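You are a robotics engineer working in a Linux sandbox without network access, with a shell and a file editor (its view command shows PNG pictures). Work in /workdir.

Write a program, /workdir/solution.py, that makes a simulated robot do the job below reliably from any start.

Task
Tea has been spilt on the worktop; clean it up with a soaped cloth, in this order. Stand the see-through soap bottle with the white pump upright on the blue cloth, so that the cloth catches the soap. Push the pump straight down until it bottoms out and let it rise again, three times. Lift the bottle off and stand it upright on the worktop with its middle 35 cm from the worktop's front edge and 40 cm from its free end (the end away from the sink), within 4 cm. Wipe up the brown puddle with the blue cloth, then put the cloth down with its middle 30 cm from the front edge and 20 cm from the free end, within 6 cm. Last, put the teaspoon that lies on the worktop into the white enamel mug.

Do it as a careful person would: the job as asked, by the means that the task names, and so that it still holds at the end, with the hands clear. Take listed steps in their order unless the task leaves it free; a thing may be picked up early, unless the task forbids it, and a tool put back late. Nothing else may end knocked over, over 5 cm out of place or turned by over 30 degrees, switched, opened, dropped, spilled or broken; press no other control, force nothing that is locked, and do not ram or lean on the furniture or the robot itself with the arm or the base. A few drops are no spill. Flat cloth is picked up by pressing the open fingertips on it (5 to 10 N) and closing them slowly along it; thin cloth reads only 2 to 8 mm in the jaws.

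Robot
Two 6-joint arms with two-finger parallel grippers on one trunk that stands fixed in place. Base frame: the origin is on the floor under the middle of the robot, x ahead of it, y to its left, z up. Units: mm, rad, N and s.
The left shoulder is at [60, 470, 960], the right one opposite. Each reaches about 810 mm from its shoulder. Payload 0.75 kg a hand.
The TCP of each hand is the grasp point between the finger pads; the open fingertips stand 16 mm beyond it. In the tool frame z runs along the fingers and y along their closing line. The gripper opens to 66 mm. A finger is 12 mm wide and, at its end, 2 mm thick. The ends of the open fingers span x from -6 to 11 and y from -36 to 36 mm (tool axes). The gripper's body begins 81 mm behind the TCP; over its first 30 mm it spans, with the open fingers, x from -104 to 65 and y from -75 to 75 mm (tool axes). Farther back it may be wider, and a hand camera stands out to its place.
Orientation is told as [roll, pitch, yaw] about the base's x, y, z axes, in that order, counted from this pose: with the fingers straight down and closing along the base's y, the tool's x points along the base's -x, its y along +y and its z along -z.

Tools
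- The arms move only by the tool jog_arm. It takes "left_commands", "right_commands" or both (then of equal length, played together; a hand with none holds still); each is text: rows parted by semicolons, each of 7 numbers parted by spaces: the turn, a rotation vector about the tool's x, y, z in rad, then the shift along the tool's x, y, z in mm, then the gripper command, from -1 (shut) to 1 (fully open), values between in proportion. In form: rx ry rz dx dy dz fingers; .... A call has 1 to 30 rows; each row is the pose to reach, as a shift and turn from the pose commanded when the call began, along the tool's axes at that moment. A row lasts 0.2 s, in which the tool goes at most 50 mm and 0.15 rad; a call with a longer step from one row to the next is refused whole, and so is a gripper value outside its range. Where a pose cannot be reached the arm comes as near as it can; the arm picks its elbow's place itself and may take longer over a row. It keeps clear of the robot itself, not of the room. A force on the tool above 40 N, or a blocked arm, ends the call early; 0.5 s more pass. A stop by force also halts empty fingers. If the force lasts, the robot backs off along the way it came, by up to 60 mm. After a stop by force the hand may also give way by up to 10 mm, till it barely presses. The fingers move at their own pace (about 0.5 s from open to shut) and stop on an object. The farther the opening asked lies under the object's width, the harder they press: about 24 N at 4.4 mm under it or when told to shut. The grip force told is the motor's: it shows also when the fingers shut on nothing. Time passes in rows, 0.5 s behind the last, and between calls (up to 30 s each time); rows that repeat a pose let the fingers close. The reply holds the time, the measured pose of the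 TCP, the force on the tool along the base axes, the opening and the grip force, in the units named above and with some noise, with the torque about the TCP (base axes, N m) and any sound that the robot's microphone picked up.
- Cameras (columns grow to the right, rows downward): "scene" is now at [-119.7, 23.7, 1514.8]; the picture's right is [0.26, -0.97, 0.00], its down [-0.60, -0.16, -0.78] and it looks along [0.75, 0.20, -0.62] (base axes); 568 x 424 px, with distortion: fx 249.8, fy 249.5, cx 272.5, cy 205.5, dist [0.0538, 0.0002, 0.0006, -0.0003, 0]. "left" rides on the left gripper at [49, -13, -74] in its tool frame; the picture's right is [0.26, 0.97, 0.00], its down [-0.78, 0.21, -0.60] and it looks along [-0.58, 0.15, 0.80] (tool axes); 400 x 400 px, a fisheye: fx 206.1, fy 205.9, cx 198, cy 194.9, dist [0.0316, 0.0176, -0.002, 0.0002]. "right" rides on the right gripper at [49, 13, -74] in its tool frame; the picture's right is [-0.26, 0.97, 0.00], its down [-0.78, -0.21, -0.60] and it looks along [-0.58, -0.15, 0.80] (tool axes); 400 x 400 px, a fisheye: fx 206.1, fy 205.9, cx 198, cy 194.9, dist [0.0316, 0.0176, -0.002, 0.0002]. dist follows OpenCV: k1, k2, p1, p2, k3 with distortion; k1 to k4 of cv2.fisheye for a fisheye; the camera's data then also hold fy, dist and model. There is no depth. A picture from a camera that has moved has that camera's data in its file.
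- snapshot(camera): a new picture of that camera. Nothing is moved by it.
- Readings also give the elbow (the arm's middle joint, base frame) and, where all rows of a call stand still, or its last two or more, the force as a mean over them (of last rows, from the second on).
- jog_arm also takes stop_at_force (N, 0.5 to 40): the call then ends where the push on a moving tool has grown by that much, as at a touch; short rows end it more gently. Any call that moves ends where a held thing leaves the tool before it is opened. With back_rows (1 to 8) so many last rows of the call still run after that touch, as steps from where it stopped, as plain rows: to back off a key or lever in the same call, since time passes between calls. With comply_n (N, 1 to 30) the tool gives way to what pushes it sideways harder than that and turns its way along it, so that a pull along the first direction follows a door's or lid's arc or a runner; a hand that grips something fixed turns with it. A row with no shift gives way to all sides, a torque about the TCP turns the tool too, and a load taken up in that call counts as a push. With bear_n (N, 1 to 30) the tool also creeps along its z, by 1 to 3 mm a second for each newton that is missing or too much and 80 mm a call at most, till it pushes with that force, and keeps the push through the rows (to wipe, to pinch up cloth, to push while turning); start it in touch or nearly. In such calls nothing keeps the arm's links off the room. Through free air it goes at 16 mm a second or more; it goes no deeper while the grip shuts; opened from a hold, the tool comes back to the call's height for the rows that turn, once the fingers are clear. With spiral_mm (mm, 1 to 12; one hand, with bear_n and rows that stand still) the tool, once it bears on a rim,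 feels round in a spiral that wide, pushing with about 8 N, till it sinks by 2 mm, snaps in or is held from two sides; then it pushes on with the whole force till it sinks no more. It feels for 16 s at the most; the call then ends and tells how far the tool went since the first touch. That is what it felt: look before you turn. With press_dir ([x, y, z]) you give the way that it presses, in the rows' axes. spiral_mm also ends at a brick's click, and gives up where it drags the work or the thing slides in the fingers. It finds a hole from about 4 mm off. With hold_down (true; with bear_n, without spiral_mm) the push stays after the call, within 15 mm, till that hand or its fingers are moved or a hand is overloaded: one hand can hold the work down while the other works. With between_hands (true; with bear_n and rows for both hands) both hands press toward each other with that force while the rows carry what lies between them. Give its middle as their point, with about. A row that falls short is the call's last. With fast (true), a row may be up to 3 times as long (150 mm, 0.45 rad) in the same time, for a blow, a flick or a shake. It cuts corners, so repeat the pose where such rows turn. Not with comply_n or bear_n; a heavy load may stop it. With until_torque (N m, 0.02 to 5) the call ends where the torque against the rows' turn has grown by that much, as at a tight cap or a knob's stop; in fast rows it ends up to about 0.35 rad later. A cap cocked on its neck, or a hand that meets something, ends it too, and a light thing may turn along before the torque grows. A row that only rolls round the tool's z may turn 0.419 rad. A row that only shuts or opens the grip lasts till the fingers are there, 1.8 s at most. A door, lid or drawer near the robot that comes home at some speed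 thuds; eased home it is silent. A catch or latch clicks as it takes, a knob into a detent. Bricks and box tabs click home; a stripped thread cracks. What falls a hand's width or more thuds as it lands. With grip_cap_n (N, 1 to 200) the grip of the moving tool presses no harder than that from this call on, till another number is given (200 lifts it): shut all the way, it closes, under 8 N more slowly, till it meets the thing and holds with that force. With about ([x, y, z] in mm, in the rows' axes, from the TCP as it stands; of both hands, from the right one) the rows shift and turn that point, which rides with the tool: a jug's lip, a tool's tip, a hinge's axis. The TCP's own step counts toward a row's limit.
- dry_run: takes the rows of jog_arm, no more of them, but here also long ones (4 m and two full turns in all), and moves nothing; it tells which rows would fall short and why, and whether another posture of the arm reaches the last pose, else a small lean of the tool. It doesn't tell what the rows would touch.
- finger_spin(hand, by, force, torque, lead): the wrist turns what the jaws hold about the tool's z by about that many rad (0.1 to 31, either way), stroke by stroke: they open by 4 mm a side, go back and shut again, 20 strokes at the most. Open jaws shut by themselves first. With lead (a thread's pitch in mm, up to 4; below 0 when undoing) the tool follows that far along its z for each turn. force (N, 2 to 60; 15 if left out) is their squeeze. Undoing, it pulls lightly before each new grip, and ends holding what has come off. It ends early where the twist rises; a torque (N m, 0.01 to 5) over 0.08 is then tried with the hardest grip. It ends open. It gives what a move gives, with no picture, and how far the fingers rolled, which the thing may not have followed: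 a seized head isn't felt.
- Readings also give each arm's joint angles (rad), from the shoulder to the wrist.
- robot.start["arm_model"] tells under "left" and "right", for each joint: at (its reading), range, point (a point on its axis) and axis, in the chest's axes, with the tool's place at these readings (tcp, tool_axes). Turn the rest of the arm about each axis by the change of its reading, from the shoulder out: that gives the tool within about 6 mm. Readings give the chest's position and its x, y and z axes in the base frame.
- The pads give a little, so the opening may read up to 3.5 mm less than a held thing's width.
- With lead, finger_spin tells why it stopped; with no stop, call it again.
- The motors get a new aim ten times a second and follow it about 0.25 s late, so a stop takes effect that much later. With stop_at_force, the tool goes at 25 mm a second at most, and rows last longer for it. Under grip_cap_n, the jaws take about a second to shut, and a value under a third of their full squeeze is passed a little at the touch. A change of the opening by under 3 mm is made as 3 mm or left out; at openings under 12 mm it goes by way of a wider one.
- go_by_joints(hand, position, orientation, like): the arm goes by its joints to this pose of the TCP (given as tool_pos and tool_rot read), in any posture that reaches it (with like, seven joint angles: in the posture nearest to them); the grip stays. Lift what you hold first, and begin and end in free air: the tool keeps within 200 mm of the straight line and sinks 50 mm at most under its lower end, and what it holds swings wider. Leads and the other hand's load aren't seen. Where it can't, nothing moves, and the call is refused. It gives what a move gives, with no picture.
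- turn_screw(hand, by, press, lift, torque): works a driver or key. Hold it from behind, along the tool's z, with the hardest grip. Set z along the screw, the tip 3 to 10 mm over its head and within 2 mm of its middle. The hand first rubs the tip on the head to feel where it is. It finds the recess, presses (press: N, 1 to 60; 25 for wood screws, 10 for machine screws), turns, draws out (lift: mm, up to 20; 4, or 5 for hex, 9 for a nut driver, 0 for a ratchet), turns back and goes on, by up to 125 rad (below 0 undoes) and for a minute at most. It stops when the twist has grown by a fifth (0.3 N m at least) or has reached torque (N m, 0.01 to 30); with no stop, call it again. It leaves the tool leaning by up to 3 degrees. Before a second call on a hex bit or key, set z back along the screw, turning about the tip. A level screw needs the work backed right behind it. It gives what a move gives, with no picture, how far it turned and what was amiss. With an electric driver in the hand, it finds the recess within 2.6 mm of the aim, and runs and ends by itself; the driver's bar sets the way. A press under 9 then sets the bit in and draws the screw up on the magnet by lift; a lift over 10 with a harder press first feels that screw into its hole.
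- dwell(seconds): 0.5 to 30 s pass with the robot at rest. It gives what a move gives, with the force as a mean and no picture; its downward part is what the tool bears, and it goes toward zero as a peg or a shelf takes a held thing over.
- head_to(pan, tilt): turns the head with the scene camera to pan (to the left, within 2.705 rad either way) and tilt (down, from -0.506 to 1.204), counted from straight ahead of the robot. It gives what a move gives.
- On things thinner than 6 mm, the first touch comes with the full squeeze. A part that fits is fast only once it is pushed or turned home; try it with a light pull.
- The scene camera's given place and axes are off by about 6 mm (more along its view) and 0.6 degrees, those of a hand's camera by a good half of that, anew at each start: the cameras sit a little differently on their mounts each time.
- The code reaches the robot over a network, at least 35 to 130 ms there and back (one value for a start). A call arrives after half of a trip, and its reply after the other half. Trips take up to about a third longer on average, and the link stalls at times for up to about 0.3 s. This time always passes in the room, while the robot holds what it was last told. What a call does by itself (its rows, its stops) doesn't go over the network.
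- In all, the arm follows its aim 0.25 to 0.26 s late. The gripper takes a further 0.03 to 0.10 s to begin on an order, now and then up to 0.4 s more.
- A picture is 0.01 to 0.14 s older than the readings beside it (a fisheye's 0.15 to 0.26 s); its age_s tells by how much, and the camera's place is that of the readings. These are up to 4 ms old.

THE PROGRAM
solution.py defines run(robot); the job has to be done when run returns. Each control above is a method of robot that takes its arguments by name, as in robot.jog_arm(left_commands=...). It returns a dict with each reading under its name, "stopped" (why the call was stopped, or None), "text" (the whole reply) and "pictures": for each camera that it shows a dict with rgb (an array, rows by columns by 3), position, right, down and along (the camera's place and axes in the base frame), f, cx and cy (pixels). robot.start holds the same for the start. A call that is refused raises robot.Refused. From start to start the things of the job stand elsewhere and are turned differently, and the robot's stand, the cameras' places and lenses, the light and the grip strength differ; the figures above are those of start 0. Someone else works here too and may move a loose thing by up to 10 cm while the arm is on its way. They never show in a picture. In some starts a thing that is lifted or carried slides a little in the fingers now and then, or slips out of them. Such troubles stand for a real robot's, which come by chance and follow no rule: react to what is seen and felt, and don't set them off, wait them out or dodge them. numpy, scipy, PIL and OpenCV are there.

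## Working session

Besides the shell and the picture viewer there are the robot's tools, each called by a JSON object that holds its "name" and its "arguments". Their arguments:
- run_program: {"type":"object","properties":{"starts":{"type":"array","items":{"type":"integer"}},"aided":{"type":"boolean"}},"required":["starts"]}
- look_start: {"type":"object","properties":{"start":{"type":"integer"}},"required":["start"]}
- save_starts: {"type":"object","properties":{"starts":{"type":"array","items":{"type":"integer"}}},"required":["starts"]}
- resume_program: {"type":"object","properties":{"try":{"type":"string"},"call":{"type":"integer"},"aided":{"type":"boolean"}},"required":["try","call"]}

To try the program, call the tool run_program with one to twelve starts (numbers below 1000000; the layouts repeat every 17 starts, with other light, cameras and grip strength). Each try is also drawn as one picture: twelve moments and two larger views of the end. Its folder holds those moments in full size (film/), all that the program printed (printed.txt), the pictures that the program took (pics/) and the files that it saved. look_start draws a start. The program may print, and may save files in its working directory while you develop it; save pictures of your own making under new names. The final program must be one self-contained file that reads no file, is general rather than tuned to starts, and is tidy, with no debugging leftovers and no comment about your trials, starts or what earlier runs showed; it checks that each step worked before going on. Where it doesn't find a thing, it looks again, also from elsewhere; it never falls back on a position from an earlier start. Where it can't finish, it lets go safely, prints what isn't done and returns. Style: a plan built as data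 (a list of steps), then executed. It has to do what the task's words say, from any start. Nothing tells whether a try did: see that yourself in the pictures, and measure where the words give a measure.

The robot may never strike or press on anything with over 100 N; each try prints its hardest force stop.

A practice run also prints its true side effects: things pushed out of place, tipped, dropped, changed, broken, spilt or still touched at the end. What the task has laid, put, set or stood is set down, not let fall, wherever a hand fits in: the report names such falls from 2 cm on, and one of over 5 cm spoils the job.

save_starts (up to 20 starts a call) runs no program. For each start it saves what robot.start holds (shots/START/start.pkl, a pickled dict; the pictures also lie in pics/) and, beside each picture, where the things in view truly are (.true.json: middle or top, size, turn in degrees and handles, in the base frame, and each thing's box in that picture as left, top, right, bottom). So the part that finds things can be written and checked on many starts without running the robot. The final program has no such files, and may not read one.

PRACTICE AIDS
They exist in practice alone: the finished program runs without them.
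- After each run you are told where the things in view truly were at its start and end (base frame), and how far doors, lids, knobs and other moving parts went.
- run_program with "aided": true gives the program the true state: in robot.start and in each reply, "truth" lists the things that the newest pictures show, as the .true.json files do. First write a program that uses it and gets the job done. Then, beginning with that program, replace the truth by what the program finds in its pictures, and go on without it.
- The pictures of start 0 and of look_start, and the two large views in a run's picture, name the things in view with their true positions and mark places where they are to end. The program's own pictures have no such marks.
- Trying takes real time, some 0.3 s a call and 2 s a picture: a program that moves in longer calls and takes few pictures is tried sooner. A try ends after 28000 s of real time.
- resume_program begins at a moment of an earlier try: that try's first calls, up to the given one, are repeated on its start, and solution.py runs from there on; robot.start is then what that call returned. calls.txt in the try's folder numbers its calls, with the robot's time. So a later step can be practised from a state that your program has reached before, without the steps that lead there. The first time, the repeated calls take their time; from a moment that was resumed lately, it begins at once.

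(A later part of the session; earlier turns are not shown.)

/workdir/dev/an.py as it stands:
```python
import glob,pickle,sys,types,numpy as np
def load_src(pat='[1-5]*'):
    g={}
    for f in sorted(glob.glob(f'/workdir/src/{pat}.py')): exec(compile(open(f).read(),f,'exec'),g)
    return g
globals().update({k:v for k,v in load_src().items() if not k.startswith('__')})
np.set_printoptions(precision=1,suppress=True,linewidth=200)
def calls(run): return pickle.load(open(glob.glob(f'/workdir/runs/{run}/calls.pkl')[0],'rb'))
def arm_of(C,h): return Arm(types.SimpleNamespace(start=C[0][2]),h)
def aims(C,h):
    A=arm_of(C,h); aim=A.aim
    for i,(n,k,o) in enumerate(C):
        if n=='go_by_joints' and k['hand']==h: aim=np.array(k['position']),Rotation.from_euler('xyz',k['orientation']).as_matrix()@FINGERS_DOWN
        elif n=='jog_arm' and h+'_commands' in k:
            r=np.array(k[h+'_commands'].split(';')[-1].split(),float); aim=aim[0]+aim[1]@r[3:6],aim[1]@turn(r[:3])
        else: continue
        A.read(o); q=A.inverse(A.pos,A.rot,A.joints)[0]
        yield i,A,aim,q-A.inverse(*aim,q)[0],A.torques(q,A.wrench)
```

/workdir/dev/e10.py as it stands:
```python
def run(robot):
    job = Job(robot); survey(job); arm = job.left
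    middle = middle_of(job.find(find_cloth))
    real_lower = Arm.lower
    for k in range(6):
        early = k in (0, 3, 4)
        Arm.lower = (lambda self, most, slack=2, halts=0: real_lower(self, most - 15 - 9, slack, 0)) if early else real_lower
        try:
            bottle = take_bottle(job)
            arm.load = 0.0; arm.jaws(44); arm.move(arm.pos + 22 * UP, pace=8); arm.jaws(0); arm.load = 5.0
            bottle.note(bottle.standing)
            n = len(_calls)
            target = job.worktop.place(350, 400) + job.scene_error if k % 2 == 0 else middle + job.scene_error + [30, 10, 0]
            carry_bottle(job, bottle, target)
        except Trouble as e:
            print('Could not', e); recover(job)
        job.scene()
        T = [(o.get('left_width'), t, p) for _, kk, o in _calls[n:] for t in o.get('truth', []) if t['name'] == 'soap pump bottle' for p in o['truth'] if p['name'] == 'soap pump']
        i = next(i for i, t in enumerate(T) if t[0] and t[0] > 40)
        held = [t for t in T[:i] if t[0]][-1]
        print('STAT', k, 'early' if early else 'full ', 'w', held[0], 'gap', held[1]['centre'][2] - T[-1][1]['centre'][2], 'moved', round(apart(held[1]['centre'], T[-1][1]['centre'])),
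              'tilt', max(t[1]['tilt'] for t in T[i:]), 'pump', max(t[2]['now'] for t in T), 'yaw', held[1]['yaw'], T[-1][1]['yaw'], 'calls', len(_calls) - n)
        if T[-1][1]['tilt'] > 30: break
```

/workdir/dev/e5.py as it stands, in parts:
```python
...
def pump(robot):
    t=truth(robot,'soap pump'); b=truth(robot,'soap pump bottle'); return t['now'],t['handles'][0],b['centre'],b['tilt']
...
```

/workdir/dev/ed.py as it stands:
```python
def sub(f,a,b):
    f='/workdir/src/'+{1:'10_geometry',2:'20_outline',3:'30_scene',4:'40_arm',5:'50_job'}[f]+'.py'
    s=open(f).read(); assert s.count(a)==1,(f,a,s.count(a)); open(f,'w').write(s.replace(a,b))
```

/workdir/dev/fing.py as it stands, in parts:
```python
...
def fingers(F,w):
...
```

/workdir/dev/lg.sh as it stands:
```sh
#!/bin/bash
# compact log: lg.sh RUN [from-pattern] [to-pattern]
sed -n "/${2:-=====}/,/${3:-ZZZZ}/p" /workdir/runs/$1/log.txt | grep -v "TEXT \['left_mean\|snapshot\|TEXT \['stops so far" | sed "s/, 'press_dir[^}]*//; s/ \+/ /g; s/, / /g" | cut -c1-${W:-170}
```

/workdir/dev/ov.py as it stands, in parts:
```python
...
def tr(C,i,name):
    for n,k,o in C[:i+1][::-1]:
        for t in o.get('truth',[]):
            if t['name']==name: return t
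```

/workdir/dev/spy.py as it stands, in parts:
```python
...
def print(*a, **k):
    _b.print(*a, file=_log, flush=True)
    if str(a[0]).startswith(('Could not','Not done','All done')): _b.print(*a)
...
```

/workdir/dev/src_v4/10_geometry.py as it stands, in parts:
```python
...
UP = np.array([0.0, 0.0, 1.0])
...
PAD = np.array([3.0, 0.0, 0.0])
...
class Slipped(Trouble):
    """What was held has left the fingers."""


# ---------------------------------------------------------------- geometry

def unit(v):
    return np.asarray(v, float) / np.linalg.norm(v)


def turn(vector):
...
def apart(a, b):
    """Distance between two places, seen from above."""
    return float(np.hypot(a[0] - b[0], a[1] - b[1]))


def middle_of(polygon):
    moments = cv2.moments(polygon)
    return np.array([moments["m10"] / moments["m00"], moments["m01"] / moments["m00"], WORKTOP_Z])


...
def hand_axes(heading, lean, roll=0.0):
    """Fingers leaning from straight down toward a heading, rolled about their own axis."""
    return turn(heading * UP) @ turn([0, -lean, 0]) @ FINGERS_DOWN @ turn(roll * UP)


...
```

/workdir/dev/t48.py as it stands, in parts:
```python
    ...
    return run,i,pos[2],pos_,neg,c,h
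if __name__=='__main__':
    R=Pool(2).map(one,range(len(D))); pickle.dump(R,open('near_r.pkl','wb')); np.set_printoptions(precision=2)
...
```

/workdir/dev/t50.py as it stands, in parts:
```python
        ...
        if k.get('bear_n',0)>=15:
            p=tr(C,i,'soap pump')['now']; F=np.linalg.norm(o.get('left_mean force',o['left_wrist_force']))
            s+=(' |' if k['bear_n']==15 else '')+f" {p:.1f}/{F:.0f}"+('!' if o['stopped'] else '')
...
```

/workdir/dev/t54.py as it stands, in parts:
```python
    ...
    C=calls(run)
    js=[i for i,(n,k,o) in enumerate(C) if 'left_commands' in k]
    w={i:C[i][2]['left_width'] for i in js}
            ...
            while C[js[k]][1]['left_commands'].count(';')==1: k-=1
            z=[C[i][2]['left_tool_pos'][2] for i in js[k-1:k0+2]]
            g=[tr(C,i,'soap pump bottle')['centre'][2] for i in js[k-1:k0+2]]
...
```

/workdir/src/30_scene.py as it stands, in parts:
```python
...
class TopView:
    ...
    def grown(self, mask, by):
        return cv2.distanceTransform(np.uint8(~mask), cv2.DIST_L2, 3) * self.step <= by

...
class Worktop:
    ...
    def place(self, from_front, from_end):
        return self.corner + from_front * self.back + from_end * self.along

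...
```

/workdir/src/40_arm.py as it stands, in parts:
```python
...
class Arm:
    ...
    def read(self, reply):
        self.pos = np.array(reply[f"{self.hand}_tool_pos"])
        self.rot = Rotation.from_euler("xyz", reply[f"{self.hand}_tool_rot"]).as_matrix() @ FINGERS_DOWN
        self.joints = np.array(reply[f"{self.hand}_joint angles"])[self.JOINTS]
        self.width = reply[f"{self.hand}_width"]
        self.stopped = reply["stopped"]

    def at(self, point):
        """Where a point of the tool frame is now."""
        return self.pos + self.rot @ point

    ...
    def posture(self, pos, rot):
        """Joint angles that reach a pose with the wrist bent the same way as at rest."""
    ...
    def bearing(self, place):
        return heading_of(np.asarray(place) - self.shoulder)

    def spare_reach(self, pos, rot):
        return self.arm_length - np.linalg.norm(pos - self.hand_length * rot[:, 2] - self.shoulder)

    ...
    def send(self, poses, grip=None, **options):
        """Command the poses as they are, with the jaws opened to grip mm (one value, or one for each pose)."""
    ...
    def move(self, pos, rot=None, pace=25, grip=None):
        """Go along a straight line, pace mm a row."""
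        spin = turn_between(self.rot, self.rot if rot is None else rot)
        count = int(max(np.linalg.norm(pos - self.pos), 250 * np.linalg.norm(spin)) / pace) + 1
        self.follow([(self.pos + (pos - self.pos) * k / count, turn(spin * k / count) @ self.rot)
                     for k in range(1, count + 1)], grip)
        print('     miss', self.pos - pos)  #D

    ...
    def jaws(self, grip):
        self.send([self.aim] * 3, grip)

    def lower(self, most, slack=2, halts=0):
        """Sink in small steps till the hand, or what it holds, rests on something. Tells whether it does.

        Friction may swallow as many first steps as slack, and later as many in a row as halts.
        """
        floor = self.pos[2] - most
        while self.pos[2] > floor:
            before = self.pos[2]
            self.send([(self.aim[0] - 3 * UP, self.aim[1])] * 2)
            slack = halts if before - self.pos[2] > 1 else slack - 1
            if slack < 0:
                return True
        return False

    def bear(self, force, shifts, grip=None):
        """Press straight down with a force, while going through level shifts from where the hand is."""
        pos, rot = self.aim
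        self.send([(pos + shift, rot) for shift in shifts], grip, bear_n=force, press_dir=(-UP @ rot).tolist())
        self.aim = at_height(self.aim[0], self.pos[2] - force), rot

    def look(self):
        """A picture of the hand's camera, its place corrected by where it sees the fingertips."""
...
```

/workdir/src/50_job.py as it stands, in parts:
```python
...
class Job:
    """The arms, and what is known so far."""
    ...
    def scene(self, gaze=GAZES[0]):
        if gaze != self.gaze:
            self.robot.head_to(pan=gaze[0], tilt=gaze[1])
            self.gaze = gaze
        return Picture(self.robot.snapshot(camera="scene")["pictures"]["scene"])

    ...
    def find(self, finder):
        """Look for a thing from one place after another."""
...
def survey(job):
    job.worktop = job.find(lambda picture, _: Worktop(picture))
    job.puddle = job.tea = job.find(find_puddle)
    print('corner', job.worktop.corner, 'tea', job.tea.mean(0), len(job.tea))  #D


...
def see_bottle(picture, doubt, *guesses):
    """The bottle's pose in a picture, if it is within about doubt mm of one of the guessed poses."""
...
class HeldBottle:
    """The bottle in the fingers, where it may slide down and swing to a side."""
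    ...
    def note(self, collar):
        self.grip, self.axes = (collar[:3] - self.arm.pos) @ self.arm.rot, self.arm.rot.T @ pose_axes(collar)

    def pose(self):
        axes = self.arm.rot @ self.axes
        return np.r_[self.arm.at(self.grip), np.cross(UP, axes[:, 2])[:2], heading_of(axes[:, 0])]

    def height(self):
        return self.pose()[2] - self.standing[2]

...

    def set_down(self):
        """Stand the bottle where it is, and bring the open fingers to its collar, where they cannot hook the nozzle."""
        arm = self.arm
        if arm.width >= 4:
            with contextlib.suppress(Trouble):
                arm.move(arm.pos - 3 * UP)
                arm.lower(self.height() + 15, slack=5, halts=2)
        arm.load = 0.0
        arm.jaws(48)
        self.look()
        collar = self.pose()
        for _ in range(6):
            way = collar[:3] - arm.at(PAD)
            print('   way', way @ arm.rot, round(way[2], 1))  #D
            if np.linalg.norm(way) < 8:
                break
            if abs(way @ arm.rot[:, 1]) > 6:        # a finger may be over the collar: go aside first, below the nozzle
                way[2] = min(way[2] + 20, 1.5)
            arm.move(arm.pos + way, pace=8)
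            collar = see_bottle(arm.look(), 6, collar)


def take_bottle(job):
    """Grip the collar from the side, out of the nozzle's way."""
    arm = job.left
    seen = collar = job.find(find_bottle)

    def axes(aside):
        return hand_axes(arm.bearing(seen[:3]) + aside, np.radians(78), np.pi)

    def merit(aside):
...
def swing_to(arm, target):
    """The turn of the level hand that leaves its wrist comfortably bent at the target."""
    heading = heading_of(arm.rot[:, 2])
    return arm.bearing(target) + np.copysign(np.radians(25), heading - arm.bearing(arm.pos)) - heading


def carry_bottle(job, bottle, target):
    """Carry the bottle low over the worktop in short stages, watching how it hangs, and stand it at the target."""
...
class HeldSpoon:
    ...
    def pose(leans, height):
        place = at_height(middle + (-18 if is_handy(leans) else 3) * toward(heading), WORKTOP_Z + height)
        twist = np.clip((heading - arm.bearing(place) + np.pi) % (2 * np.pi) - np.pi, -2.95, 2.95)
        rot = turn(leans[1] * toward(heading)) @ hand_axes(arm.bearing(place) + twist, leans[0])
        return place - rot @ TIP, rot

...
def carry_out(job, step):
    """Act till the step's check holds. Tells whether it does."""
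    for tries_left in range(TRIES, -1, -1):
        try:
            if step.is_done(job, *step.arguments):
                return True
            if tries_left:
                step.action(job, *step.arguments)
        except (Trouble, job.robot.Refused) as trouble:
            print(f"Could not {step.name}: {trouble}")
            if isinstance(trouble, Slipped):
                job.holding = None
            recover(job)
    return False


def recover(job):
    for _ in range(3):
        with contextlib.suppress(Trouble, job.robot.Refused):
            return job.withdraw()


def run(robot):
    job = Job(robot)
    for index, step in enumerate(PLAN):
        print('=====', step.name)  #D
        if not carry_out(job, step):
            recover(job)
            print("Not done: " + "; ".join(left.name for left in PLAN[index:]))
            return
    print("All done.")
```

```bash
cd /workdir; W=125 dev/lg.sh 024_start218 "STAT 3" "STAT 4" | grep -v "miss\|bottle fit\|in hand\|score" | tail -24; cd dev; cat > t55.py <<'E'
# set-downs: lag growth against the true gap and the pump
from ov import *
def downs(run):
    C=calls(run); js=[i for i,(n,k,o) in enumerate(C) if 'left_commands' in k]
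    w={i:C[i][2]['left_width'] for i in js}
    for a,b in zip(js,js[1:]):
        if 4<w[a]<35 and 46<w[b]<55:
            k0=k=js.index(a)
            while C[js[k]][1]['left_commands'].count(';')==1: k-=1
            ids=js[k:k0+1]
            P=np.array([C[i][2]['left_tool_pos'] for i in ids]); F=np.array([C[i][2]['left_wrist_force'] for i in ids])
            g=np.array([tr(C,i,'soap pump bottle')['centre'][2] for i in ids]); g=g-(995 if g[-1]>993.5 and P[0,0]<570 else 991)
            p=[tr(C,i,'soap pump')['now'] for i in ids]
            yield w[a],np.hypot(P[0,0]-60,P[0,1]-470),-np.diff(P[:,2]),F,g,p
if __name__=='__main__':
  for run in sys.argv[1:]:
    for w,R,dz,F,g,p in downs(run):
        print(run[4:],f'w{w:.0f} R{R:.0f}',' '.join(f'{d:.1f}|{f:.1f}|{x:.0f}'+(f'|p{q:.1f}' if q>0.05 else '') for d,f,x,q in zip(dz,F[1:,2],g[1:],p[1:])))
E
python t55.py 024_start219 024_start218 024_start44
```

```text
 #157 t265.1 L jog5 [671.2 159.0 1088.7] F [-20.1 6.5 -2.3] w 65.6 
 #159 t267.4 L jog5 [687.5 128.7 1080.4] F [-19.6 9.1 0.2] w 65.6 
scene error [27.36 12.36 0. ]
 #161 t269.5 L jog3 [688.9 128.4 1080.0] F [-11.1 4.3 0.9] w 29.9 
 #162 t270.9 L jog3 [688.9 128.3 1079.6] F [3.3 0.1 2.7] w 43.9 
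 #163 t272.5 L jog5 [690.7 128.9 1099.6] F [0.3 0.0 -9.3] w 43.9 
 #164 t274.1 L jog3 [691.1 129.3 1100.9] F [-0.8 0.0 -3.1] w 25.5 
 #165 t275.7 L jog5 [690.9 128.3 1123.9] F [10.5 -2.3 -13.9] w 25.5 
 grip [-22.21 2.71 1.9 ] clear 24 w 25.5
 #167 t280.3 L jog4 [698.2 139.3 1141.1] F [12.3 -3.7 -13.0] w 25.5 
 grip [-22. 2.16 -0.61] clear 41 w 25.5
 #169 t284.5 L jog5 [697.8 137.9 1135.0] F [-19.8 5.3 -8.0] w 25.5 stopped in row 2 (left hand): the force on the tool passed
 #170 t285.7 L jog3 [698.8 138.9 1138.6] F [9.7 -2.9 0.2] w 25.5 
 #171 t286.7 L jog2 [698.9 139.1 1135.0] F [9.4 -1.8 0.8] w 25.5 
 #172 t287.7 L jog2 [699.5 139.0 1134.3] F [7.3 -2.2 0.7] w 25.5 
 #173 t289.1 L jog3 [699.8 140.4 1133.2] F [0.5 0.0 -2.5] w 48.6 
 grip [-24.23 15.86 -1.13] clear 31 w 48.6
 way [-24.23 15.86 -1.13] -24.1
 #175 t293.6 L jog5 [697.0 133.2 1104.4] F [-22.6 7.1 -6.7] w 48.5 stopped in row 3 (left hand): the force on the tool passed
Could not stopped in row 3 (left hand): the force on the tool passed its limit at 40 N (the readings are from after the stop)
 #176 t294.9 L jog3 [696.8 133.4 1106.3] F [-21.7 7.0 -6.2] w 65.5 
 #177 t296.9 L jog7 [641.8 207.5 1109.0] F [23.8 -6.8 -5.9] w 65.5 
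 #178 t303.5 L jog30 [299.2 471.2 1163.5] F [7.4 -1.7 3.2] w 65.5 
STAT 4 early w 25.5 gap 31.0 moved 245 tilt 14 pump -0.0 yaw 141.0 87.0 calls 15
start219 w23 R729 1.7|-2.4|15 2.7|-5.0|12 1.5|-6.2|11
start219 w24 R697 -0.1|0.9|20 3.3|1.0|16 -0.1|0.8|17 4.5|1.5|12 0.3|1.6|12 0.2|1.9|11 4.8|1.3|6 2.2|1.4|4 0.1|1.9|4 3.6|1.7|0 0.1|3.4|0 1.5|5.2|0|p1.1 -0.3|5.1|0|p0.9 0.7|6.5|0|p1.9 1.2|6.8|0|p2.9 1.3|9.9|0|p4.7 -0.1|9.0|0|p4.6 -0.0|11.0|0|p4.6 -0.1|12.5|0|p4.6
start219 w24 R725 4.1|-1.9|10 -0.5|-2.9|11 1.3|-1.1|10 3.4|-1.0|6 4.2|-1.1|2 1.3|0.6|0 0.2|2.0|0|p0.2 0.7|2.3|1|p1.0 0.3|1.8|1|p1.7
start219 w24 R731 
start219 w24 R724 5.5|-2.1|10
start219 w24 R722 2.8|1.6|2 -0.1|1.5|2 2.3|3.4|0|p0.2 -0.2|3.1|0 3.2|5.5|0|p3.1 -0.6|4.3|0|p2.4 0.4|5.8|0|p2.9 1.1|6.6|0|p4.1 1.7|8.3|0|p5.6 -0.4|8.0|0|p5.3 1.1|7.7|0|p6.7 0.4|8.7|0|p7.1 -0.3|10.5|0|p7.2 -0.1|9.9|0|p7.1
start218 w25 R716 2.4|2.1|12 3.9|1.3|8
start218 w25 R683 -1.3|-0.5|21 6.5|0.9|14 3.4|1.2|11 1.0|1.5|10 0.5|0.9|10 5.1|1.6|5 3.8|2.1|1 -0.2|1.6|1 0.9|3.0|0 0.2|3.6|0
start218 w27 R715 4.3|-0.9|12 2.9|-2.1|9 1.5|-1.1|8 3.4|-1.3|4 4.2|-0.5|0 0.2|0.4|0 1.1|1.8|0|p1.1 0.7|2.5|0|p1.9 0.4|2.2|1|p2.4 0.7|3.8|1|p3.0
start218 w27 R721 
start218 w26 R720 3.6|0.8|35 0.7|0.7|35
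start44 w22 R699 
start44 w24 R471 3.4|3.5|12 3.3|3.7|8 2.6|3.7|6 3.4|3.3|2 1.6|4.2|1 0.3|6.7|0 0.7|7.6|0 0.8|9.4|0|p0.7
start44 w23 R697 2.3|2.1|18 4.4|0.8|14 1.9|1.3|12 3.7|2.4|8 3.4|1.4|4 2.7|1.5|2 0.7|2.9|1 -0.0|4.9|1 -0.0|5.9|1
start44 w23 R699 -0.9|-1.8|19 -0.3|1.9|20 2.3|1.0|17 3.5|-1.8|14 0.2|1.3|13
start44 w24 R698 2.0|2.9|12 3.4|3.2|9
start44 w23 R705 0.8|3.7|20 1.2|2.0|19 3.6|2.1|15 3.3|2.9|12 3.8|1.5|8 0.3|2.7|8 1.9|2.7|6 2.8|1.5|3 2.5|1.7|0 -0.2|2.3|0 -0.1|5.0|0 1.2|5.7|0|p1.4 -0.2|6.9|0|p1.2 2.9|7.5|0|p3.9 -0.0|9.4|0|p4.0 -0.1|9.8|0|p3.9 -0.0|12.1|0|p4.0
```

```bash
cd /workdir; for part in "===== stand the bottle on/,/===== push" "===== stand the bottle at/,/===== wipe"; do for r in runs/01[89]_* runs/02[01]_*; do sed -n "/$part/p" $r/log.txt | grep "clear.* w 4[6-9]" | head -1 | sed 's/.*clear //; s/ w.*//'; done | sort -n | tr '\n' ' '; echo; done; cd dev; python t55.py $(cd ../runs; ls -d 019_* 020_* 021_*) | awk '$3>"R600"' | cut -c6-170
```

```text
-1 0 0 1 1 1 1 1 1 1 2 2 2 2 2 3 3 3 3 3 3 3 4 4 4 4 4 4 4 4 5 5 6 6 6 6 6 6 
-8 -6 -6 -6 -5 -5 -5 -5 -5 -5 -5 -5 -4 -4 -4 -4 -4 -4 -3 -3 -3 -3 -3 -3 -3 -3 -3 -3 -3 -3 -2 -1 -1 -1 -1 0 0 1 
17 w28 R708 1.9|1.4|15 3.6|1.7|12 2.2|1.5|9 2.5|1.8|7 3.0|1.4|4 3.2|1.8|1 0.3|3.9|0
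19 w28 R705 2.3|1.5|18 4.2|1.3|14 1.4|2.1|12 4.7|1.0|7 3.4|1.4|4 1.8|1.8|2 1.4|1.9|1 0.1|4.1|0
20 w28 R639 2.6|2.9|14 3.0|1.9|11 3.0|2.6|8 2.2|2.5|6 4.0|1.4|2 1.5|4.0|1 -0.1|5.3|1
22 w30 R690 3.6|2.1|14 2.5|2.2|11 2.0|2.1|9 3.2|2.4|6 2.9|1.7|3 2.1|2.9|1 0.1|3.4|1
23 w27 R696 3.5|-0.8|8 3.1|1.7|5 3.5|1.5|2 1.1|2.0|0 0.3|3.0|0
24 w27 R673 2.6|2.4|15 2.4|0.5|13 4.6|0.5|8 2.2|2.7|6 2.6|2.2|4 3.2|2.3|0 -0.1|2.7|0
26 w27 R690 2.3|1.1|13 4.9|2.5|8 1.6|1.7|6 2.5|1.9|4 3.7|1.4|0 0.1|3.3|0
27 w27 R694 3.0|2.6|18 2.9|2.7|15 2.7|3.1|12 3.3|2.5|9 2.7|2.6|6 3.6|2.2|2 0.4|4.3|2
29 w27 R693 3.4|0.6|14 3.3|2.0|11 2.3|2.5|8 2.5|2.3|6 3.5|1.0|2 1.7|2.4|0 -0.0|3.1|0
30 w28 R701 2.6|2.0|16 2.3|1.8|14 4.3|1.7|10 2.0|1.0|8 4.2|0.9|3 1.1|2.8|2 -0.1|4.2|2
31 w28 R708 1.3|1.2|12 2.7|1.8|9 3.0|1.1|6 2.8|0.8|3 2.9|1.5|0 0.1|2.9|0
33 w27 R666 3.3|2.3|13 2.1|1.9|11 3.4|2.4|7 2.8|2.4|5 3.2|2.1|1 1.3|2.8|0 -0.0|4.2|0
18 w28 R688 3.2|3.2|10 2.7|2.8|8 2.9|2.6|5 3.1|1.1|2 1.3|2.5|1 0.3|4.3|0
21 w24 R699 1.9|2.4|16 3.1|2.9|13 3.2|2.3|9 3.4|1.5|6 3.0|1.2|3 1.7|4.2|1 -0.0|3.0|1
25 w28 R734 1.5|1.8|14 1.9|0.7|12 3.2|1.1|9 4.5|1.3|5 4.0|1.9|0 -0.0|1.9|0
26 w28 R691 2.5|1.4|13 2.8|3.1|10 2.8|1.3|7 3.3|1.3|4 3.3|1.6|1 0.4|3.0|0
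28 w27 R705 2.1|2.0|10 2.8|1.9|7 3.2|2.2|4 1.9|2.9|2 0.1|4.4|2
28 w28 R715 4.8|1.0|7 0.5|1.0|6
29 w27 R693 2.7|1.0|14 3.3|1.2|10 2.3|1.4|8 2.2|2.3|6 3.4|1.8|2 2.1|1.6|0 -0.1|4.0|0
31 w28 R707 2.3|0.9|11 3.0|2.3|8 3.7|1.8|5 2.7|1.7|2 -0.0|3.3|2
31 w28 R710 3.2|0.8|22 3.1|-0.3|18 1.7|0.9|17 1.9|0.7|15 2.8|-0.5|12 3.1|0.7|9 3.3|-0.8|6 2.4|0.5|3 1.4|0.0|2 1.4|0.6|1 -0.2|0.7|1
32 w28 R736 -0.3|0.5|13 2.3|1.6|10 1.6|1.5|8 7.2|0.1|1 -0.4|0.8|2
46 w28 R694 2.1|1.5|15 2.6|1.7|12 3.1|2.7|9 4.7|-0.6|4 0.9|1.9|3
48 w28 R719 3.0|2.0|11 1.8|1.5|9 3.3|1.7|6 2.9|1.8|3 0.5|4.0|3
34 w28 R699 0.6|1.7|18 3.7|1.7|14 4.5|0.7|10 1.7|1.7|8 3.2|1.1|5 3.0|1.4|2 0.9|2.8|1
37 w28 R634 3.2|1.8|13 3.3|2.0|9 3.1|1.1|7 2.7|1.6|4 3.2|2.7|1 0.5|3.8|0
41 w27 R672 2.2|1.4|14 3.6|2.2|11 3.0|2.5|8 2.1|1.9|5 2.8|2.7|3 -0.1|3.5|3
41 w28 R667 2.0|1.0|14 2.5|1.9|11 4.6|0.9|7 2.2|0.7|4 3.1|2.0|1 0.8|3.3|0
42 w28 R736 3.6|1.7|13 4.1|0.6|9 3.5|1.3|6 0.3|1.1|5
44 w27 R700 2.9|2.4|16 3.1|1.7|12 0.7|1.4|12
49 w27 R735 3.1|2.0|13 2.6|2.2|10 3.1|1.1|7 1.9|1.9|5 2.9|2.2|2 0.3|3.2|2
59 w27 R725 1.6|2.5|12 3.4|2.1|9 6.2|0.2|2 0.6|1.6|2
65 w30 R702 2.5|1.5|11 4.0|2.9|7 3.9|1.5|3 1.8|2.8|1 1.0|3.0|0
```

```bash
cd /workdir/dev; cat t46.py; cat > t56.py <<'E'
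from ov import *
C=calls('021_start49'); A=arm_of(C,'left')
for name,goal in (('L8',(630,20)),('L0',(630,70)),('L14',(680,120)),('L3',(630,170)),('mid',(560,120)),('cloth',(485,240)),('cloth3',(485,345))):
    s=''
    for sw in (25,20,16,12):
        for z in (1080,1140):
            p=np.r_[goal,z]; rot=hand_axes(A.bearing(p)-np.radians(sw),np.radians(78),np.pi)
            try: q=A.posture(p,rot); s+=f' {A.spare_reach(p,rot):.0f}/{np.degrees(q[4]):.0f}'
            except Trouble: s+=' x'
        s+=' |'
    print(name,s)
E
python t56.py; python t46.py $(cd ../runs; ls -d 020_* 021_*) | tail -22; python t55.py 019_start27
```

```text
# smallest wrist bend and largest miss per run
from an import *
import re
for run in sys.argv[1:]:
    C=calls(run); s=run
    for h in('left','right'):
        v=[(abs(o[h+'_joint angles'][5]),i) for i,(n,k,o) in enumerate(C) if h+'_commands' in k]
        if v: s+=f' {h[0]} {min(v)[0]:.2f}@{min(v)[1]}'
    m=[np.linalg.norm([float(x) for x in re.findall(r'-?\d+\.?\d*(?:e.\d+)?',l)]) for l in open(f'../runs/{run}/log.txt') if l.startswith('     miss')]
    print(s,'miss',np.round(sorted(m)[-2:]))
L8  28/35 8/41 | 36/28 16/34 | 41/23 21/29 | 45/17 25/24 |
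L0  56/34 35/37 | 64/27 43/30 | 70/22 49/25 | 74/16 53/20 |
L14  41/34 21/39 | 49/27 29/32 | 55/22 34/27 | 59/17 38/22 |
L3  105/34 82/35 | 113/28 91/28 | 119/23 96/23 | 123/18 100/17 |
mid  136/35 112/35 | 145/29 120/28 | 150/24 126/23 | 155/19 130/17 |
cloth  250/41 219/39 | 259/34 227/32 | 265/30 233/26 | 270/25 237/20 |
cloth3  284/43 250/41 | 293/36 258/34 | 299/31 264/27 | 304/26 268/21 |
020_start18 l 0.44@117 r 0.47@187 miss [ 7. 10.]
020_start21 l 0.43@126 r 0.47@186 miss [ 6. 11.]
020_start25 l 0.25@124 r 0.55@159 miss [ 7. 13.]
020_start26 l 0.45@117 r 0.47@153 miss [ 5. 10.]
020_start28 l 0.43@144 r 0.68@172 miss [10. 12.]
020_start29 l 0.47@117 r 0.45@152 miss [10. 10.]
020_start31 l 0.20@154 r 0.53@191 miss [10. 11.]
020_start32 l 0.31@115 r 0.46@150 miss [12. 17.]
020_start46 l 0.43@114 r 0.45@149 miss [ 5. 10.]
020_start48 l 0.20@127 r 0.55@182 miss [8. 9.]
021_start34 l 0.43@118 r 0.60@154 miss [ 6. 11.]
021_start37 l 0.49@112 r 0.56@153 miss [7. 8.]
021_start41 l 0.48@150 r 0.48@213 miss [6. 7.]
021_start42 l 0.30@120 r 0.54@172 miss [ 7. 12.]
021_start44 l 0.36@117 r 0.49@160 miss [ 6. 13.]
021_start49 l 0.30@121 r 0.46@156 miss [ 6. 10.]
021_start59 l 0.26@115 r 0.56@150 miss [ 8. 11.]
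021_start65 l 0.28@121 r 0.54@159 miss [8. 9.]
start27 w27 R463 3.3|2.2|9 1.0|4.3|7
start27 w27 R694 3.0|2.6|18 2.9|2.7|15 2.7|3.1|12 3.3|2.5|9 2.7|2.6|6 3.6|2.2|2 0.4|4.3|2
```

```bash
cd /workdir/dev; python - <<'E'
from ed import sub
import re
s=open('/workdir/src/40_arm.py').read()
a=s.index('    def lower(self'); b=s.index('    def bear(self')
s=s[:a]+'''    def sink(self):
        """Command a small step down. Tells whether the hand follows."""
        before = self.pos[2]
        self.send([(self.aim[0] - 3 * UP, self.aim[1])] * 2)
        return before - self.pos[2] > 1

    def lower(self, most):
        """Sink till the hand, or what it holds, rests on something. Tells whether it does."""
        floor, slack = self.pos[2] - most, 2        # friction may swallow the first steps
        while self.pos[2] > floor:
            slack = 0 if self.sink() else slack - 1
            if slack < 0:
                return True
        return False

'''+s[b:]
open('/workdir/src/40_arm.py','w').write(s)
sub(4,'''        self.width = reply[f"{self.hand}_width"]
''','''        self.upward_force = reply[f"{self.hand}_wrist_force"][2]
        self.width = reply[f"{self.hand}_width"]
''')
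s=open('/workdir/src/50_job.py').read()
a=s.index('    def set_down(self'); b=s.index('def take_bottle')
s=s[:a]+'''    def lower(self):
        """Sink till the bottle stands, and no farther, lest fingers on its head push the pump.

        Friction halts the arm too, so the higher a halt comes, the more the force must have grown.
        """
        arm = self.arm
        arm.move(arm.pos - 3 * UP)
        forces = [arm.upward_force]
        while self.height() > -10:
            if arm.sink():
                forces.append(arm.upward_force)
            elif arm.upward_force - np.median(forces) > min(0.35 * (self.height() + 1), 7):
                break

    def set_down(self):
        """Stand the bottle where it is, and bring the open fingers to its collar, where they cannot hook the nozzle."""
        arm = self.arm
        if arm.width >= 4:
            insist(arm.robot, self.lower)
        arm.load = 0.0
        arm.jaws(48)
        with contextlib.suppress(Trouble):
            self.look()
        collar = self.pose()
        for _ in range(8):
            way = collar[:3] - arm.at(PAD)
            print('   way', way @ arm.rot, round(way[2], 1))  #D
            if np.linalg.norm(way) < 8:
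                break
            if abs(way @ arm.rot[:, 1]) > 6:        # a finger may be over the collar: get off the nozzle, then go aside
                way = (way[2] + 17) * UP if way[2] < -22 else way * [1, 1, 0]
            with contextlib.suppress(Trouble):
                arm.move(arm.pos + way, pace=8)
                collar = see_bottle(arm.look(), 6, collar)


'''+s[b:]
a=s.index('def recover(job)'); b=s.index('def run(robot)')
s=s[:a]+s[b:]
s=s.replace('recover(job)','insist(job.robot, job.withdraw)').replace('''            insist(job.robot, job.withdraw)
            print("Not done''','''            insist(robot, job.withdraw)
            print("Not done''')
s=s.replace('np.radians(25), heading','np.radians(17), heading')
open('/workdir/src/50_job.py','w').write(s)
sub(1,'''    """What was held has left the fingers."""
''','''    """What was held has left the fingers."""


def insist(robot, action):
    """Try an action till it runs to its end, three times at most."""
    for _ in range(3):
        with contextlib.suppress(Trouble, robot.Refused):
            return action()
''')
E
tail -32 ../src/50_job.py; cat > e10.py <<'E'

def run(robot):
    job = Job(robot); survey(job); arm = job.left
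    middle = middle_of(job.find(find_cloth))
    real_height = HeldBottle.height; real_lower = HeldBottle.lower
    def early_lower(self):
        arm.move(arm.pos - 3 * UP)
        while self.height() > 6: arm.sink()
    for k in range(7):
        early = k in (4,)
        HeldBottle.lower = early_lower if early else real_lower
        try:
            bottle = take_bottle(job)
            arm.load = 0.0; arm.jaws(44); arm.move(arm.pos + 22 * UP, pace=8); arm.jaws(0); arm.load = 5.0
            bottle.note(bottle.standing)
            n = len(_calls)
            target = job.worktop.place(350, 400) + job.scene_error if k % 2 == 0 else middle + job.scene_error + [30, 10, 0]
            carry_bottle(job, bottle, target)
        except Trouble as e:
            print('Could not', str(e)[:40]); insist(robot, job.withdraw)
        job.scene()
        T = [(o.get('left_width'), t, p) for _, kk, o in _calls[n:] for t in o.get('truth', []) if t['name'] == 'soap pump bottle' for p in o['truth'] if p['name'] == 'soap pump']
        i = next(i for i, t in enumerate(T) if t[0] and t[0] > 40)
        held = [t for t in T[:i] if t[0]][-1]
        print('STAT', k, 'early' if early else 'full ', 'w', held[0], 'gap', held[1]['centre'][2] - T[-1][1]['centre'][2], 'moved', round(apart(held[1]['centre'], T[-1][1]['centre'])),
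              'tilt', max(t[1]['tilt'] for t in T[i:]), 'pump', max(t[2]['now'] for t in T), 'yaw', held[1]['yaw'], T[-1][1]['yaw'], 'calls', len(_calls) - n, T[-1][1]['centre'])
        if T[-1][1]['tilt'] > 30: break
E
./mk.sh e10
```

```text
    Step("put the spoon into the mug", is_spoon_in_mug, put_spoon_in_mug),
    Step("see that the bottle is still at its place", is_bottle_at, stand_bottle_at, [Spot(350, 400, 30)]),
    Step("see that the cloth is still at its place", is_cloth_at, lay_cloth_at, [Spot(300, 200, 48)]),
]
TRIES = 6


def carry_out(job, step):
    """Act till the step's check holds. Tells whether it does."""
    for tries_left in range(TRIES, -1, -1):
        try:
            if step.is_done(job, *step.arguments):
                return True
            if tries_left:
                step.action(job, *step.arguments)
        except (Trouble, job.robot.Refused) as trouble:
            print(f"Could not {step.name}: {trouble}")
            if isinstance(trouble, Slipped):
                job.holding = None
            insist(job.robot, job.withdraw)
    return False


def run(robot):
    job = Job(robot)
    for index, step in enumerate(PLAN):
        print('=====', step.name)  #D
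        if not carry_out(job, step):
            insist(robot, job.withdraw)
            print("Not done: " + "; ".join(left.name for left in PLAN[index:]))
            return
    print("All done.")
```

{"name": "run_program", "arguments": {"starts": [219,218,44,59], "aided": true}}

```text
start 219: the program ran to its end; ended at 418 s after 265 calls; force stops 5, the hardest at 40 N; side effects: none; picture: runs/025_start219/film.png
truly, at the start (base frame, mm): soap pump bottle middle [450.0, -30.0, 991.0], turned 90.0 degrees; microfibre cloth middle [446.0, 191.0, 913.0], its own corners [[589.0, 65.0, 913.0], [575.0, 324.0, 913.0], [312.0, 313.0, 913.0], [327.0, 54.0, 914.0]], 100% lying open; soap pump middle [441.0, -30.0, 1104.0], slid to -0.0 (shut 0.0, open 13.0); left sink unit worktop top [588.0, 43.0, 910.0], turned -90.0 degrees; teaspoon middle [387.0, -112.0, 917.0], turned -11.0 degrees; enamel mug middle [552.0, -223.0, 950.0], turned -162.0 degrees
truly, at the end (base frame, mm): soap pump bottle middle [591.0, -7.0, 991.0], turned 142.0 degrees; microfibre cloth middle [446.0, 191.0, 913.0], its own corners [[589.0, 65.0, 913.0], [575.0, 324.0, 913.0], [312.0, 313.0, 913.0], [327.0, 54.0, 914.0]], 100% lying open; soap pump middle [585.0, -15.0, 1104.0], slid to -0.0 (shut 0.0, open 13.0); left sink unit worktop top [588.0, 43.0, 910.0], turned -90.0 degrees; teaspoon middle [387.0, -112.0, 917.0], turned -11.0 degrees; enamel mug middle [552.0, -223.0, 950.0], turned -162.0 degrees
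truly, parts that move: soap pump slides from 0 (shut) to 13 (open) mm: -0 at the start, -0 to 1 on the way, -0 at the end; glass cleaner trigger turns from 0 (shut) to 20 (open) degrees: -0 at the start, -0 to -0 on the way, -0 at the end
Could not stopped in row 3 (left hand): the force 
Could not stopped in row 3 (left hand): the force 
Could not stopped in row 3 (left hand): the force 
Could not stopped in row 3 (left hand): the force 
Could not stopped in row 3 (left hand): the force

start 218: the program ran to its end; ended at 408 s after 247 calls; force stops 6, the hardest at 40 N; side effects: spilled 4 ml or g; picture: runs/025_start218/film.png
truly, at the start (base frame, mm): soap pump bottle middle [500.0, 70.0, 991.0], turned 90.0 degrees; microfibre cloth middle [496.0, 291.0, 913.0], its own corners [[639.0, 165.0, 913.0], [625.0, 424.0, 913.0], [362.0, 413.0, 913.0], [377.0, 154.0, 914.0]], 100% lying open; soap pump middle [491.0, 70.0, 1104.0], slid to -0.0 (shut 0.0, open 13.0); left sink unit worktop top [638.0, 143.0, 910.0], turned -90.0 degrees; teaspoon middle [396.0, -146.0, 917.0], turned 136.0 degrees; enamel mug middle [600.0, -119.0, 950.0], turned -98.0 degrees
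truly, at the end (base frame, mm): soap pump bottle middle [700.0, 125.0, 991.0], turned -171.0 degrees; microfibre cloth middle [496.0, 291.0, 913.0], its own corners [[639.0, 165.0, 913.0], [625.0, 424.0, 913.0], [362.0, 413.0, 913.0], [377.0, 154.0, 914.0]], 100% lying open; soap pump middle [701.0, 116.0, 1104.0], slid to -0.0 (shut 0.0, open 13.0); left sink unit worktop top [638.0, 143.0, 910.0], turned -90.0 degrees; teaspoon middle [396.0, -146.0, 917.0], turned 136.0 degrees; enamel mug middle [600.0, -119.0, 950.0], turned -98.0 degrees
truly, parts that move: soap pump slides from 0 (shut) to 13 (open) mm: -0 at the start, -0 to 3.6 on the way, -0 at the end; glass cleaner trigger turns from 0 (shut) to 20 (open) degrees: -0 at the start, -0 to -0 on the way, -0 at the end
Could not stopped in row 2 (left hand): the force 
Could not stopped in row 4 (left hand): the force 
Could not stopped in row 3 (left hand): the force 
Could not stopped in row 3 (left hand): the force 
Could not stopped in row 3 (left hand): the force 
Could not stopped in row 3 (left hand): the force

start 44: the program ran to its end; ended at 489 s after 300 calls; force stops 4, the hardest at 40 N; side effects: none; picture: runs/025_start44/film.png
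truly, at the start (base frame, mm): soap pump bottle middle [450.0, 20.0, 991.0], turned 90.0 degrees; microfibre cloth middle [446.0, 241.0, 913.0], its own corners [[589.0, 115.0, 913.0], [575.0, 374.0, 913.0], [312.0, 363.0, 913.0], [327.0, 104.0, 914.0]], 100% lying open; soap pump middle [441.0, 20.0, 1104.0], slid to -0.0 (shut 0.0, open 13.0); left sink unit worktop top [588.0, 93.0, 910.0], turned -90.0 degrees; teaspoon middle [377.0, -199.0, 917.0], turned -54.0 degrees; enamel mug middle [538.0, -123.0, 950.0], turned -173.0 degrees
truly, at the end (base frame, mm): soap pump bottle middle [593.0, 17.0, 991.0], turned 167.0 degrees; microfibre cloth middle [446.0, 241.0, 913.0], its own corners [[589.0, 115.0, 913.0], [575.0, 374.0, 913.0], [312.0, 363.0, 913.0], [327.0, 104.0, 914.0]], 100% lying open; soap pump middle [591.0, 8.0, 1104.0], slid to -0.0 (shut 0.0, open 13.0); left sink unit worktop top [588.0, 93.0, 910.0], turned -90.0 degrees; teaspoon middle [377.0, -199.0, 917.0], turned -54.0 degrees; enamel mug middle [538.0, -123.0, 950.0], turned -173.0 degrees
truly, parts that move: soap pump slides from 0 (shut) to 13 (open) mm: -0 at the start, -0 to 0.3 on the way, -0 at the end; glass cleaner trigger turns from 0 (shut) to 20 (open) degrees: -0 at the start, -0 to -0 on the way, -0 at the end
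Could not stopped in row 3 (left hand): the force 
Could not stopped in row 3 (left hand): the force 
Could not stopped in row 2 (left hand): the force 
Could not stopped in row 4 (left hand): the force

start 59: the program ran to its end; ended at 468 s after 288 calls; force stops 6, the hardest at 40 N; side effects: none; picture: runs/025_start59/film.png
truly, at the start (base frame, mm): soap pump bottle middle [450.0, -30.0, 991.0], turned 90.0 degrees; microfibre cloth middle [446.0, 191.0, 913.0], its own corners [[589.0, 65.0, 913.0], [575.0, 324.0, 913.0], [312.0, 313.0, 913.0], [327.0, 54.0, 914.0]], 100% lying open; soap pump middle [441.0, -30.0, 1104.0], slid to -0.0 (shut 0.0, open 13.0); left sink unit worktop top [588.0, 43.0, 910.0], turned -90.0 degrees; teaspoon middle [397.0, -262.0, 917.0], turned 77.0 degrees; enamel mug middle [595.0, -111.0, 950.0], turned 162.0 degrees
truly, at the end (base frame, mm): soap pump bottle middle [573.0, -55.0, 991.0], turned 143.0 degrees; microfibre cloth middle [446.0, 191.0, 913.0], its own corners [[589.0, 65.0, 913.0], [575.0, 324.0, 913.0], [312.0, 313.0, 913.0], [327.0, 54.0, 914.0]], 100% lying open; soap pump middle [567.0, -62.0, 1104.0], slid to -0.0 (shut 0.0, open 13.0); left sink unit worktop top [588.0, 43.0, 910.0], turned -90.0 degrees; teaspoon middle [397.0, -262.0, 917.0], turned 77.0 degrees; enamel mug middle [596.0, -127.0, 950.0], turned 177.0 degrees
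truly, parts that move: soap pump slides from 0 (shut) to 13 (open) mm: -0 at the start, -0 to -0 on the way, -0 at the end; glass cleaner trigger turns from 0 (shut) to 20 (open) degrees: -0 at the start, -0 to -0 on the way, -0 at the end
Could not stopped in row 3 (left hand): the force 
Could not stopped in row 3 (left hand): the force 
Could not stopped in row 3 (left hand): the force 
Could not stopped in row 3 (left hand): the force 
Could not stopped in row 3 (left hand): the force 
Could not stopped in row 3 (left hand): the force
```

```bash
cd /workdir; for s in 219 218 44 59; do echo == $s; grep "STAT\|Could" runs/025_start$s/log.txt | cut -c1-140; done
```

```text
== 219
STAT 0 full  w 22.2 gap 1.0 moved 8 tilt 0 pump 1.0 yaw 115.0 116.0 calls 30 [623.0, 11.0, 991.0]
Could not stopped in row 3 (left hand): the force 
STAT 1 full  w 23.7 gap 7.0 moved 36 tilt 7 pump -0.0 yaw 116.0 123.0 calls 23 [592.0, 1.0, 991.0]
STAT 2 full  w 24.0 gap 1.0 moved 4 tilt 0 pump -0.0 yaw 134.0 135.0 calls 24 [625.0, 16.0, 991.0]
Could not stopped in row 3 (left hand): the force 
STAT 3 full  w 24.6 gap 0.0 moved 1 tilt 0 pump -0.0 yaw 138.0 138.0 calls 17 [629.0, 20.0, 991.0]
Could not stopped in row 3 (left hand): the force 
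STAT 4 early w 23.7 gap 4.0 moved 22 tilt 3 pump -0.0 yaw 141.0 142.0 calls 23 [617.0, 7.0, 991.0]
Could not stopped in row 3 (left hand): the force 
STAT 5 full  w 24.6 gap 5.0 moved 34 tilt 11 pump -0.0 yaw 143.0 142.0 calls 27 [586.0, -11.0, 991.0]
Could not stopped in row 3 (left hand): the force 
STAT 6 full  w 24.0 gap 0.0 moved 9 tilt 0 pump -0.0 yaw 146.0 142.0 calls 24 [591.0, -7.0, 991.0]
== 218
STAT 0 full  w 7.9 gap 3.0 moved 12 tilt 0 pump -0.0 yaw 129.0 151.0 calls 30 [678.0, 126.0, 991.0]
Could not stopped in row 2 (left hand): the force 
STAT 1 full  w 26.8 gap 2.0 moved 10 tilt 1 pump -0.0 yaw 152.0 156.0 calls 28 [672.0, 113.0, 991.0]
Could not stopped in row 4 (left hand): the force 
STAT 2 full  w 26.7 gap 0.0 moved 1 tilt 0 pump 0.3 yaw 169.0 169.0 calls 21 [699.0, 119.0, 991.0]
Could not stopped in row 3 (left hand): the force 
STAT 3 full  w 25.4 gap 0.0 moved 1 tilt 0 pump -0.0 yaw 169.0 169.0 calls 14 [703.0, 125.0, 991.0]
Could not stopped in row 3 (left hand): the force 
STAT 4 early w 27.8 gap 5.0 moved 8 tilt 2 pump -0.0 yaw 179.0 -175.0 calls 21 [693.0, 121.0, 991.0]
Could not stopped in row 3 (left hand): the force 
STAT 5 full  w 25.1 gap 0.0 moved 1 tilt 0 pump -0.0 yaw -174.0 -174.0 calls 16 [696.0, 127.0, 991.0]
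Could not stopped in row 3 (left hand): the force 
STAT 6 full  w 26.4 gap 0.0 moved 1 tilt 0 pump 3.6 yaw -171.0 -171.0 calls 22 [700.0, 125.0, 991.0]
== 44
STAT 0 full  w 22.8 gap 1.0 moved 2 tilt 0 pump -0.0 yaw 122.0 124.0 calls 29 [635.0, 71.0, 991.0]
Could not stopped in row 3 (left hand): the force 
STAT 1 full  w 24.0 gap 1.0 moved 3 tilt 0 pump 0.3 yaw 124.0 124.0 calls 26 [636.0, 75.0, 991.0]
Could not stopped in row 3 (left hand): the force 
STAT 2 full  w 23.2 gap 20.0 moved 66 tilt 20 pump -0.0 yaw 126.0 144.0 calls 29 [572.0, 66.0, 991.0]
STAT 3 full  w 23.6 gap 0.0 moved 4 tilt 0 pump -0.0 yaw 163.0 164.0 calls 32 [471.0, 252.0, 995.0]
STAT 4 early w 23.6 gap 10.0 moved 16 tilt 12 pump -0.0 yaw 163.0 158.0 calls 37 [615.0, 50.0, 991.0]
Could not stopped in row 2 (left hand): the force 
STAT 5 full  w 24.0 gap 19.0 moved 69 tilt 21 pump -0.0 yaw 158.0 163.0 calls 24 [571.0, 0.0, 991.0]
Could not stopped in row 4 (left hand): the force 
STAT 6 full  w 23.2 gap 1.0 moved 3 tilt 0 pump -0.0 yaw 166.0 167.0 calls 28 [593.0, 17.0, 991.0]
== 59
STAT 0 full  w 16.3 gap 1.0 moved 19 tilt 2 pump -0.0 yaw 113.0 114.0 calls 35 [615.0, 9.0, 991.0]
Could not stopped in row 3 (left hand): the force 
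STAT 1 full  w 23.9 gap 0.0 moved 1 tilt 0 pump -0.0 yaw 115.0 115.0 calls 15 [615.0, 13.0, 991.0]
Could not stopped in row 3 (left hand): the force 
STAT 2 full  w 24.1 gap 25.0 moved 30 tilt 13 pump -0.0 yaw 120.0 126.0 calls 26 [593.0, -5.0, 991.0]
Could not stopped in row 3 (left hand): the force 
STAT 3 full  w 23.8 gap 10.0 moved 42 tilt 15 pump -0.0 yaw 128.0 152.0 calls 23 [562.0, -24.0, 991.0]
Could not stopped in row 3 (left hand): the force 
STAT 4 early w 25.0 gap 4.0 moved 22 tilt 3 pump -0.0 yaw 155.0 141.0 calls 25 [557.0, -32.0, 991.0]
Could not stopped in row 3 (left hand): the force 
STAT 5 full  w 23.9 gap 17.0 moved 68 tilt 19 pump -0.0 yaw 143.0 144.0 calls 31 [529.0, -76.0, 991.0]
Could not stopped in row 3 (left hand): the force 
STAT 6 full  w 23.2 gap 5.0 moved 31 tilt 10 pump -0.0 yaw 146.0 143.0 calls 36 [573.0, -55.0, 991.0]
```

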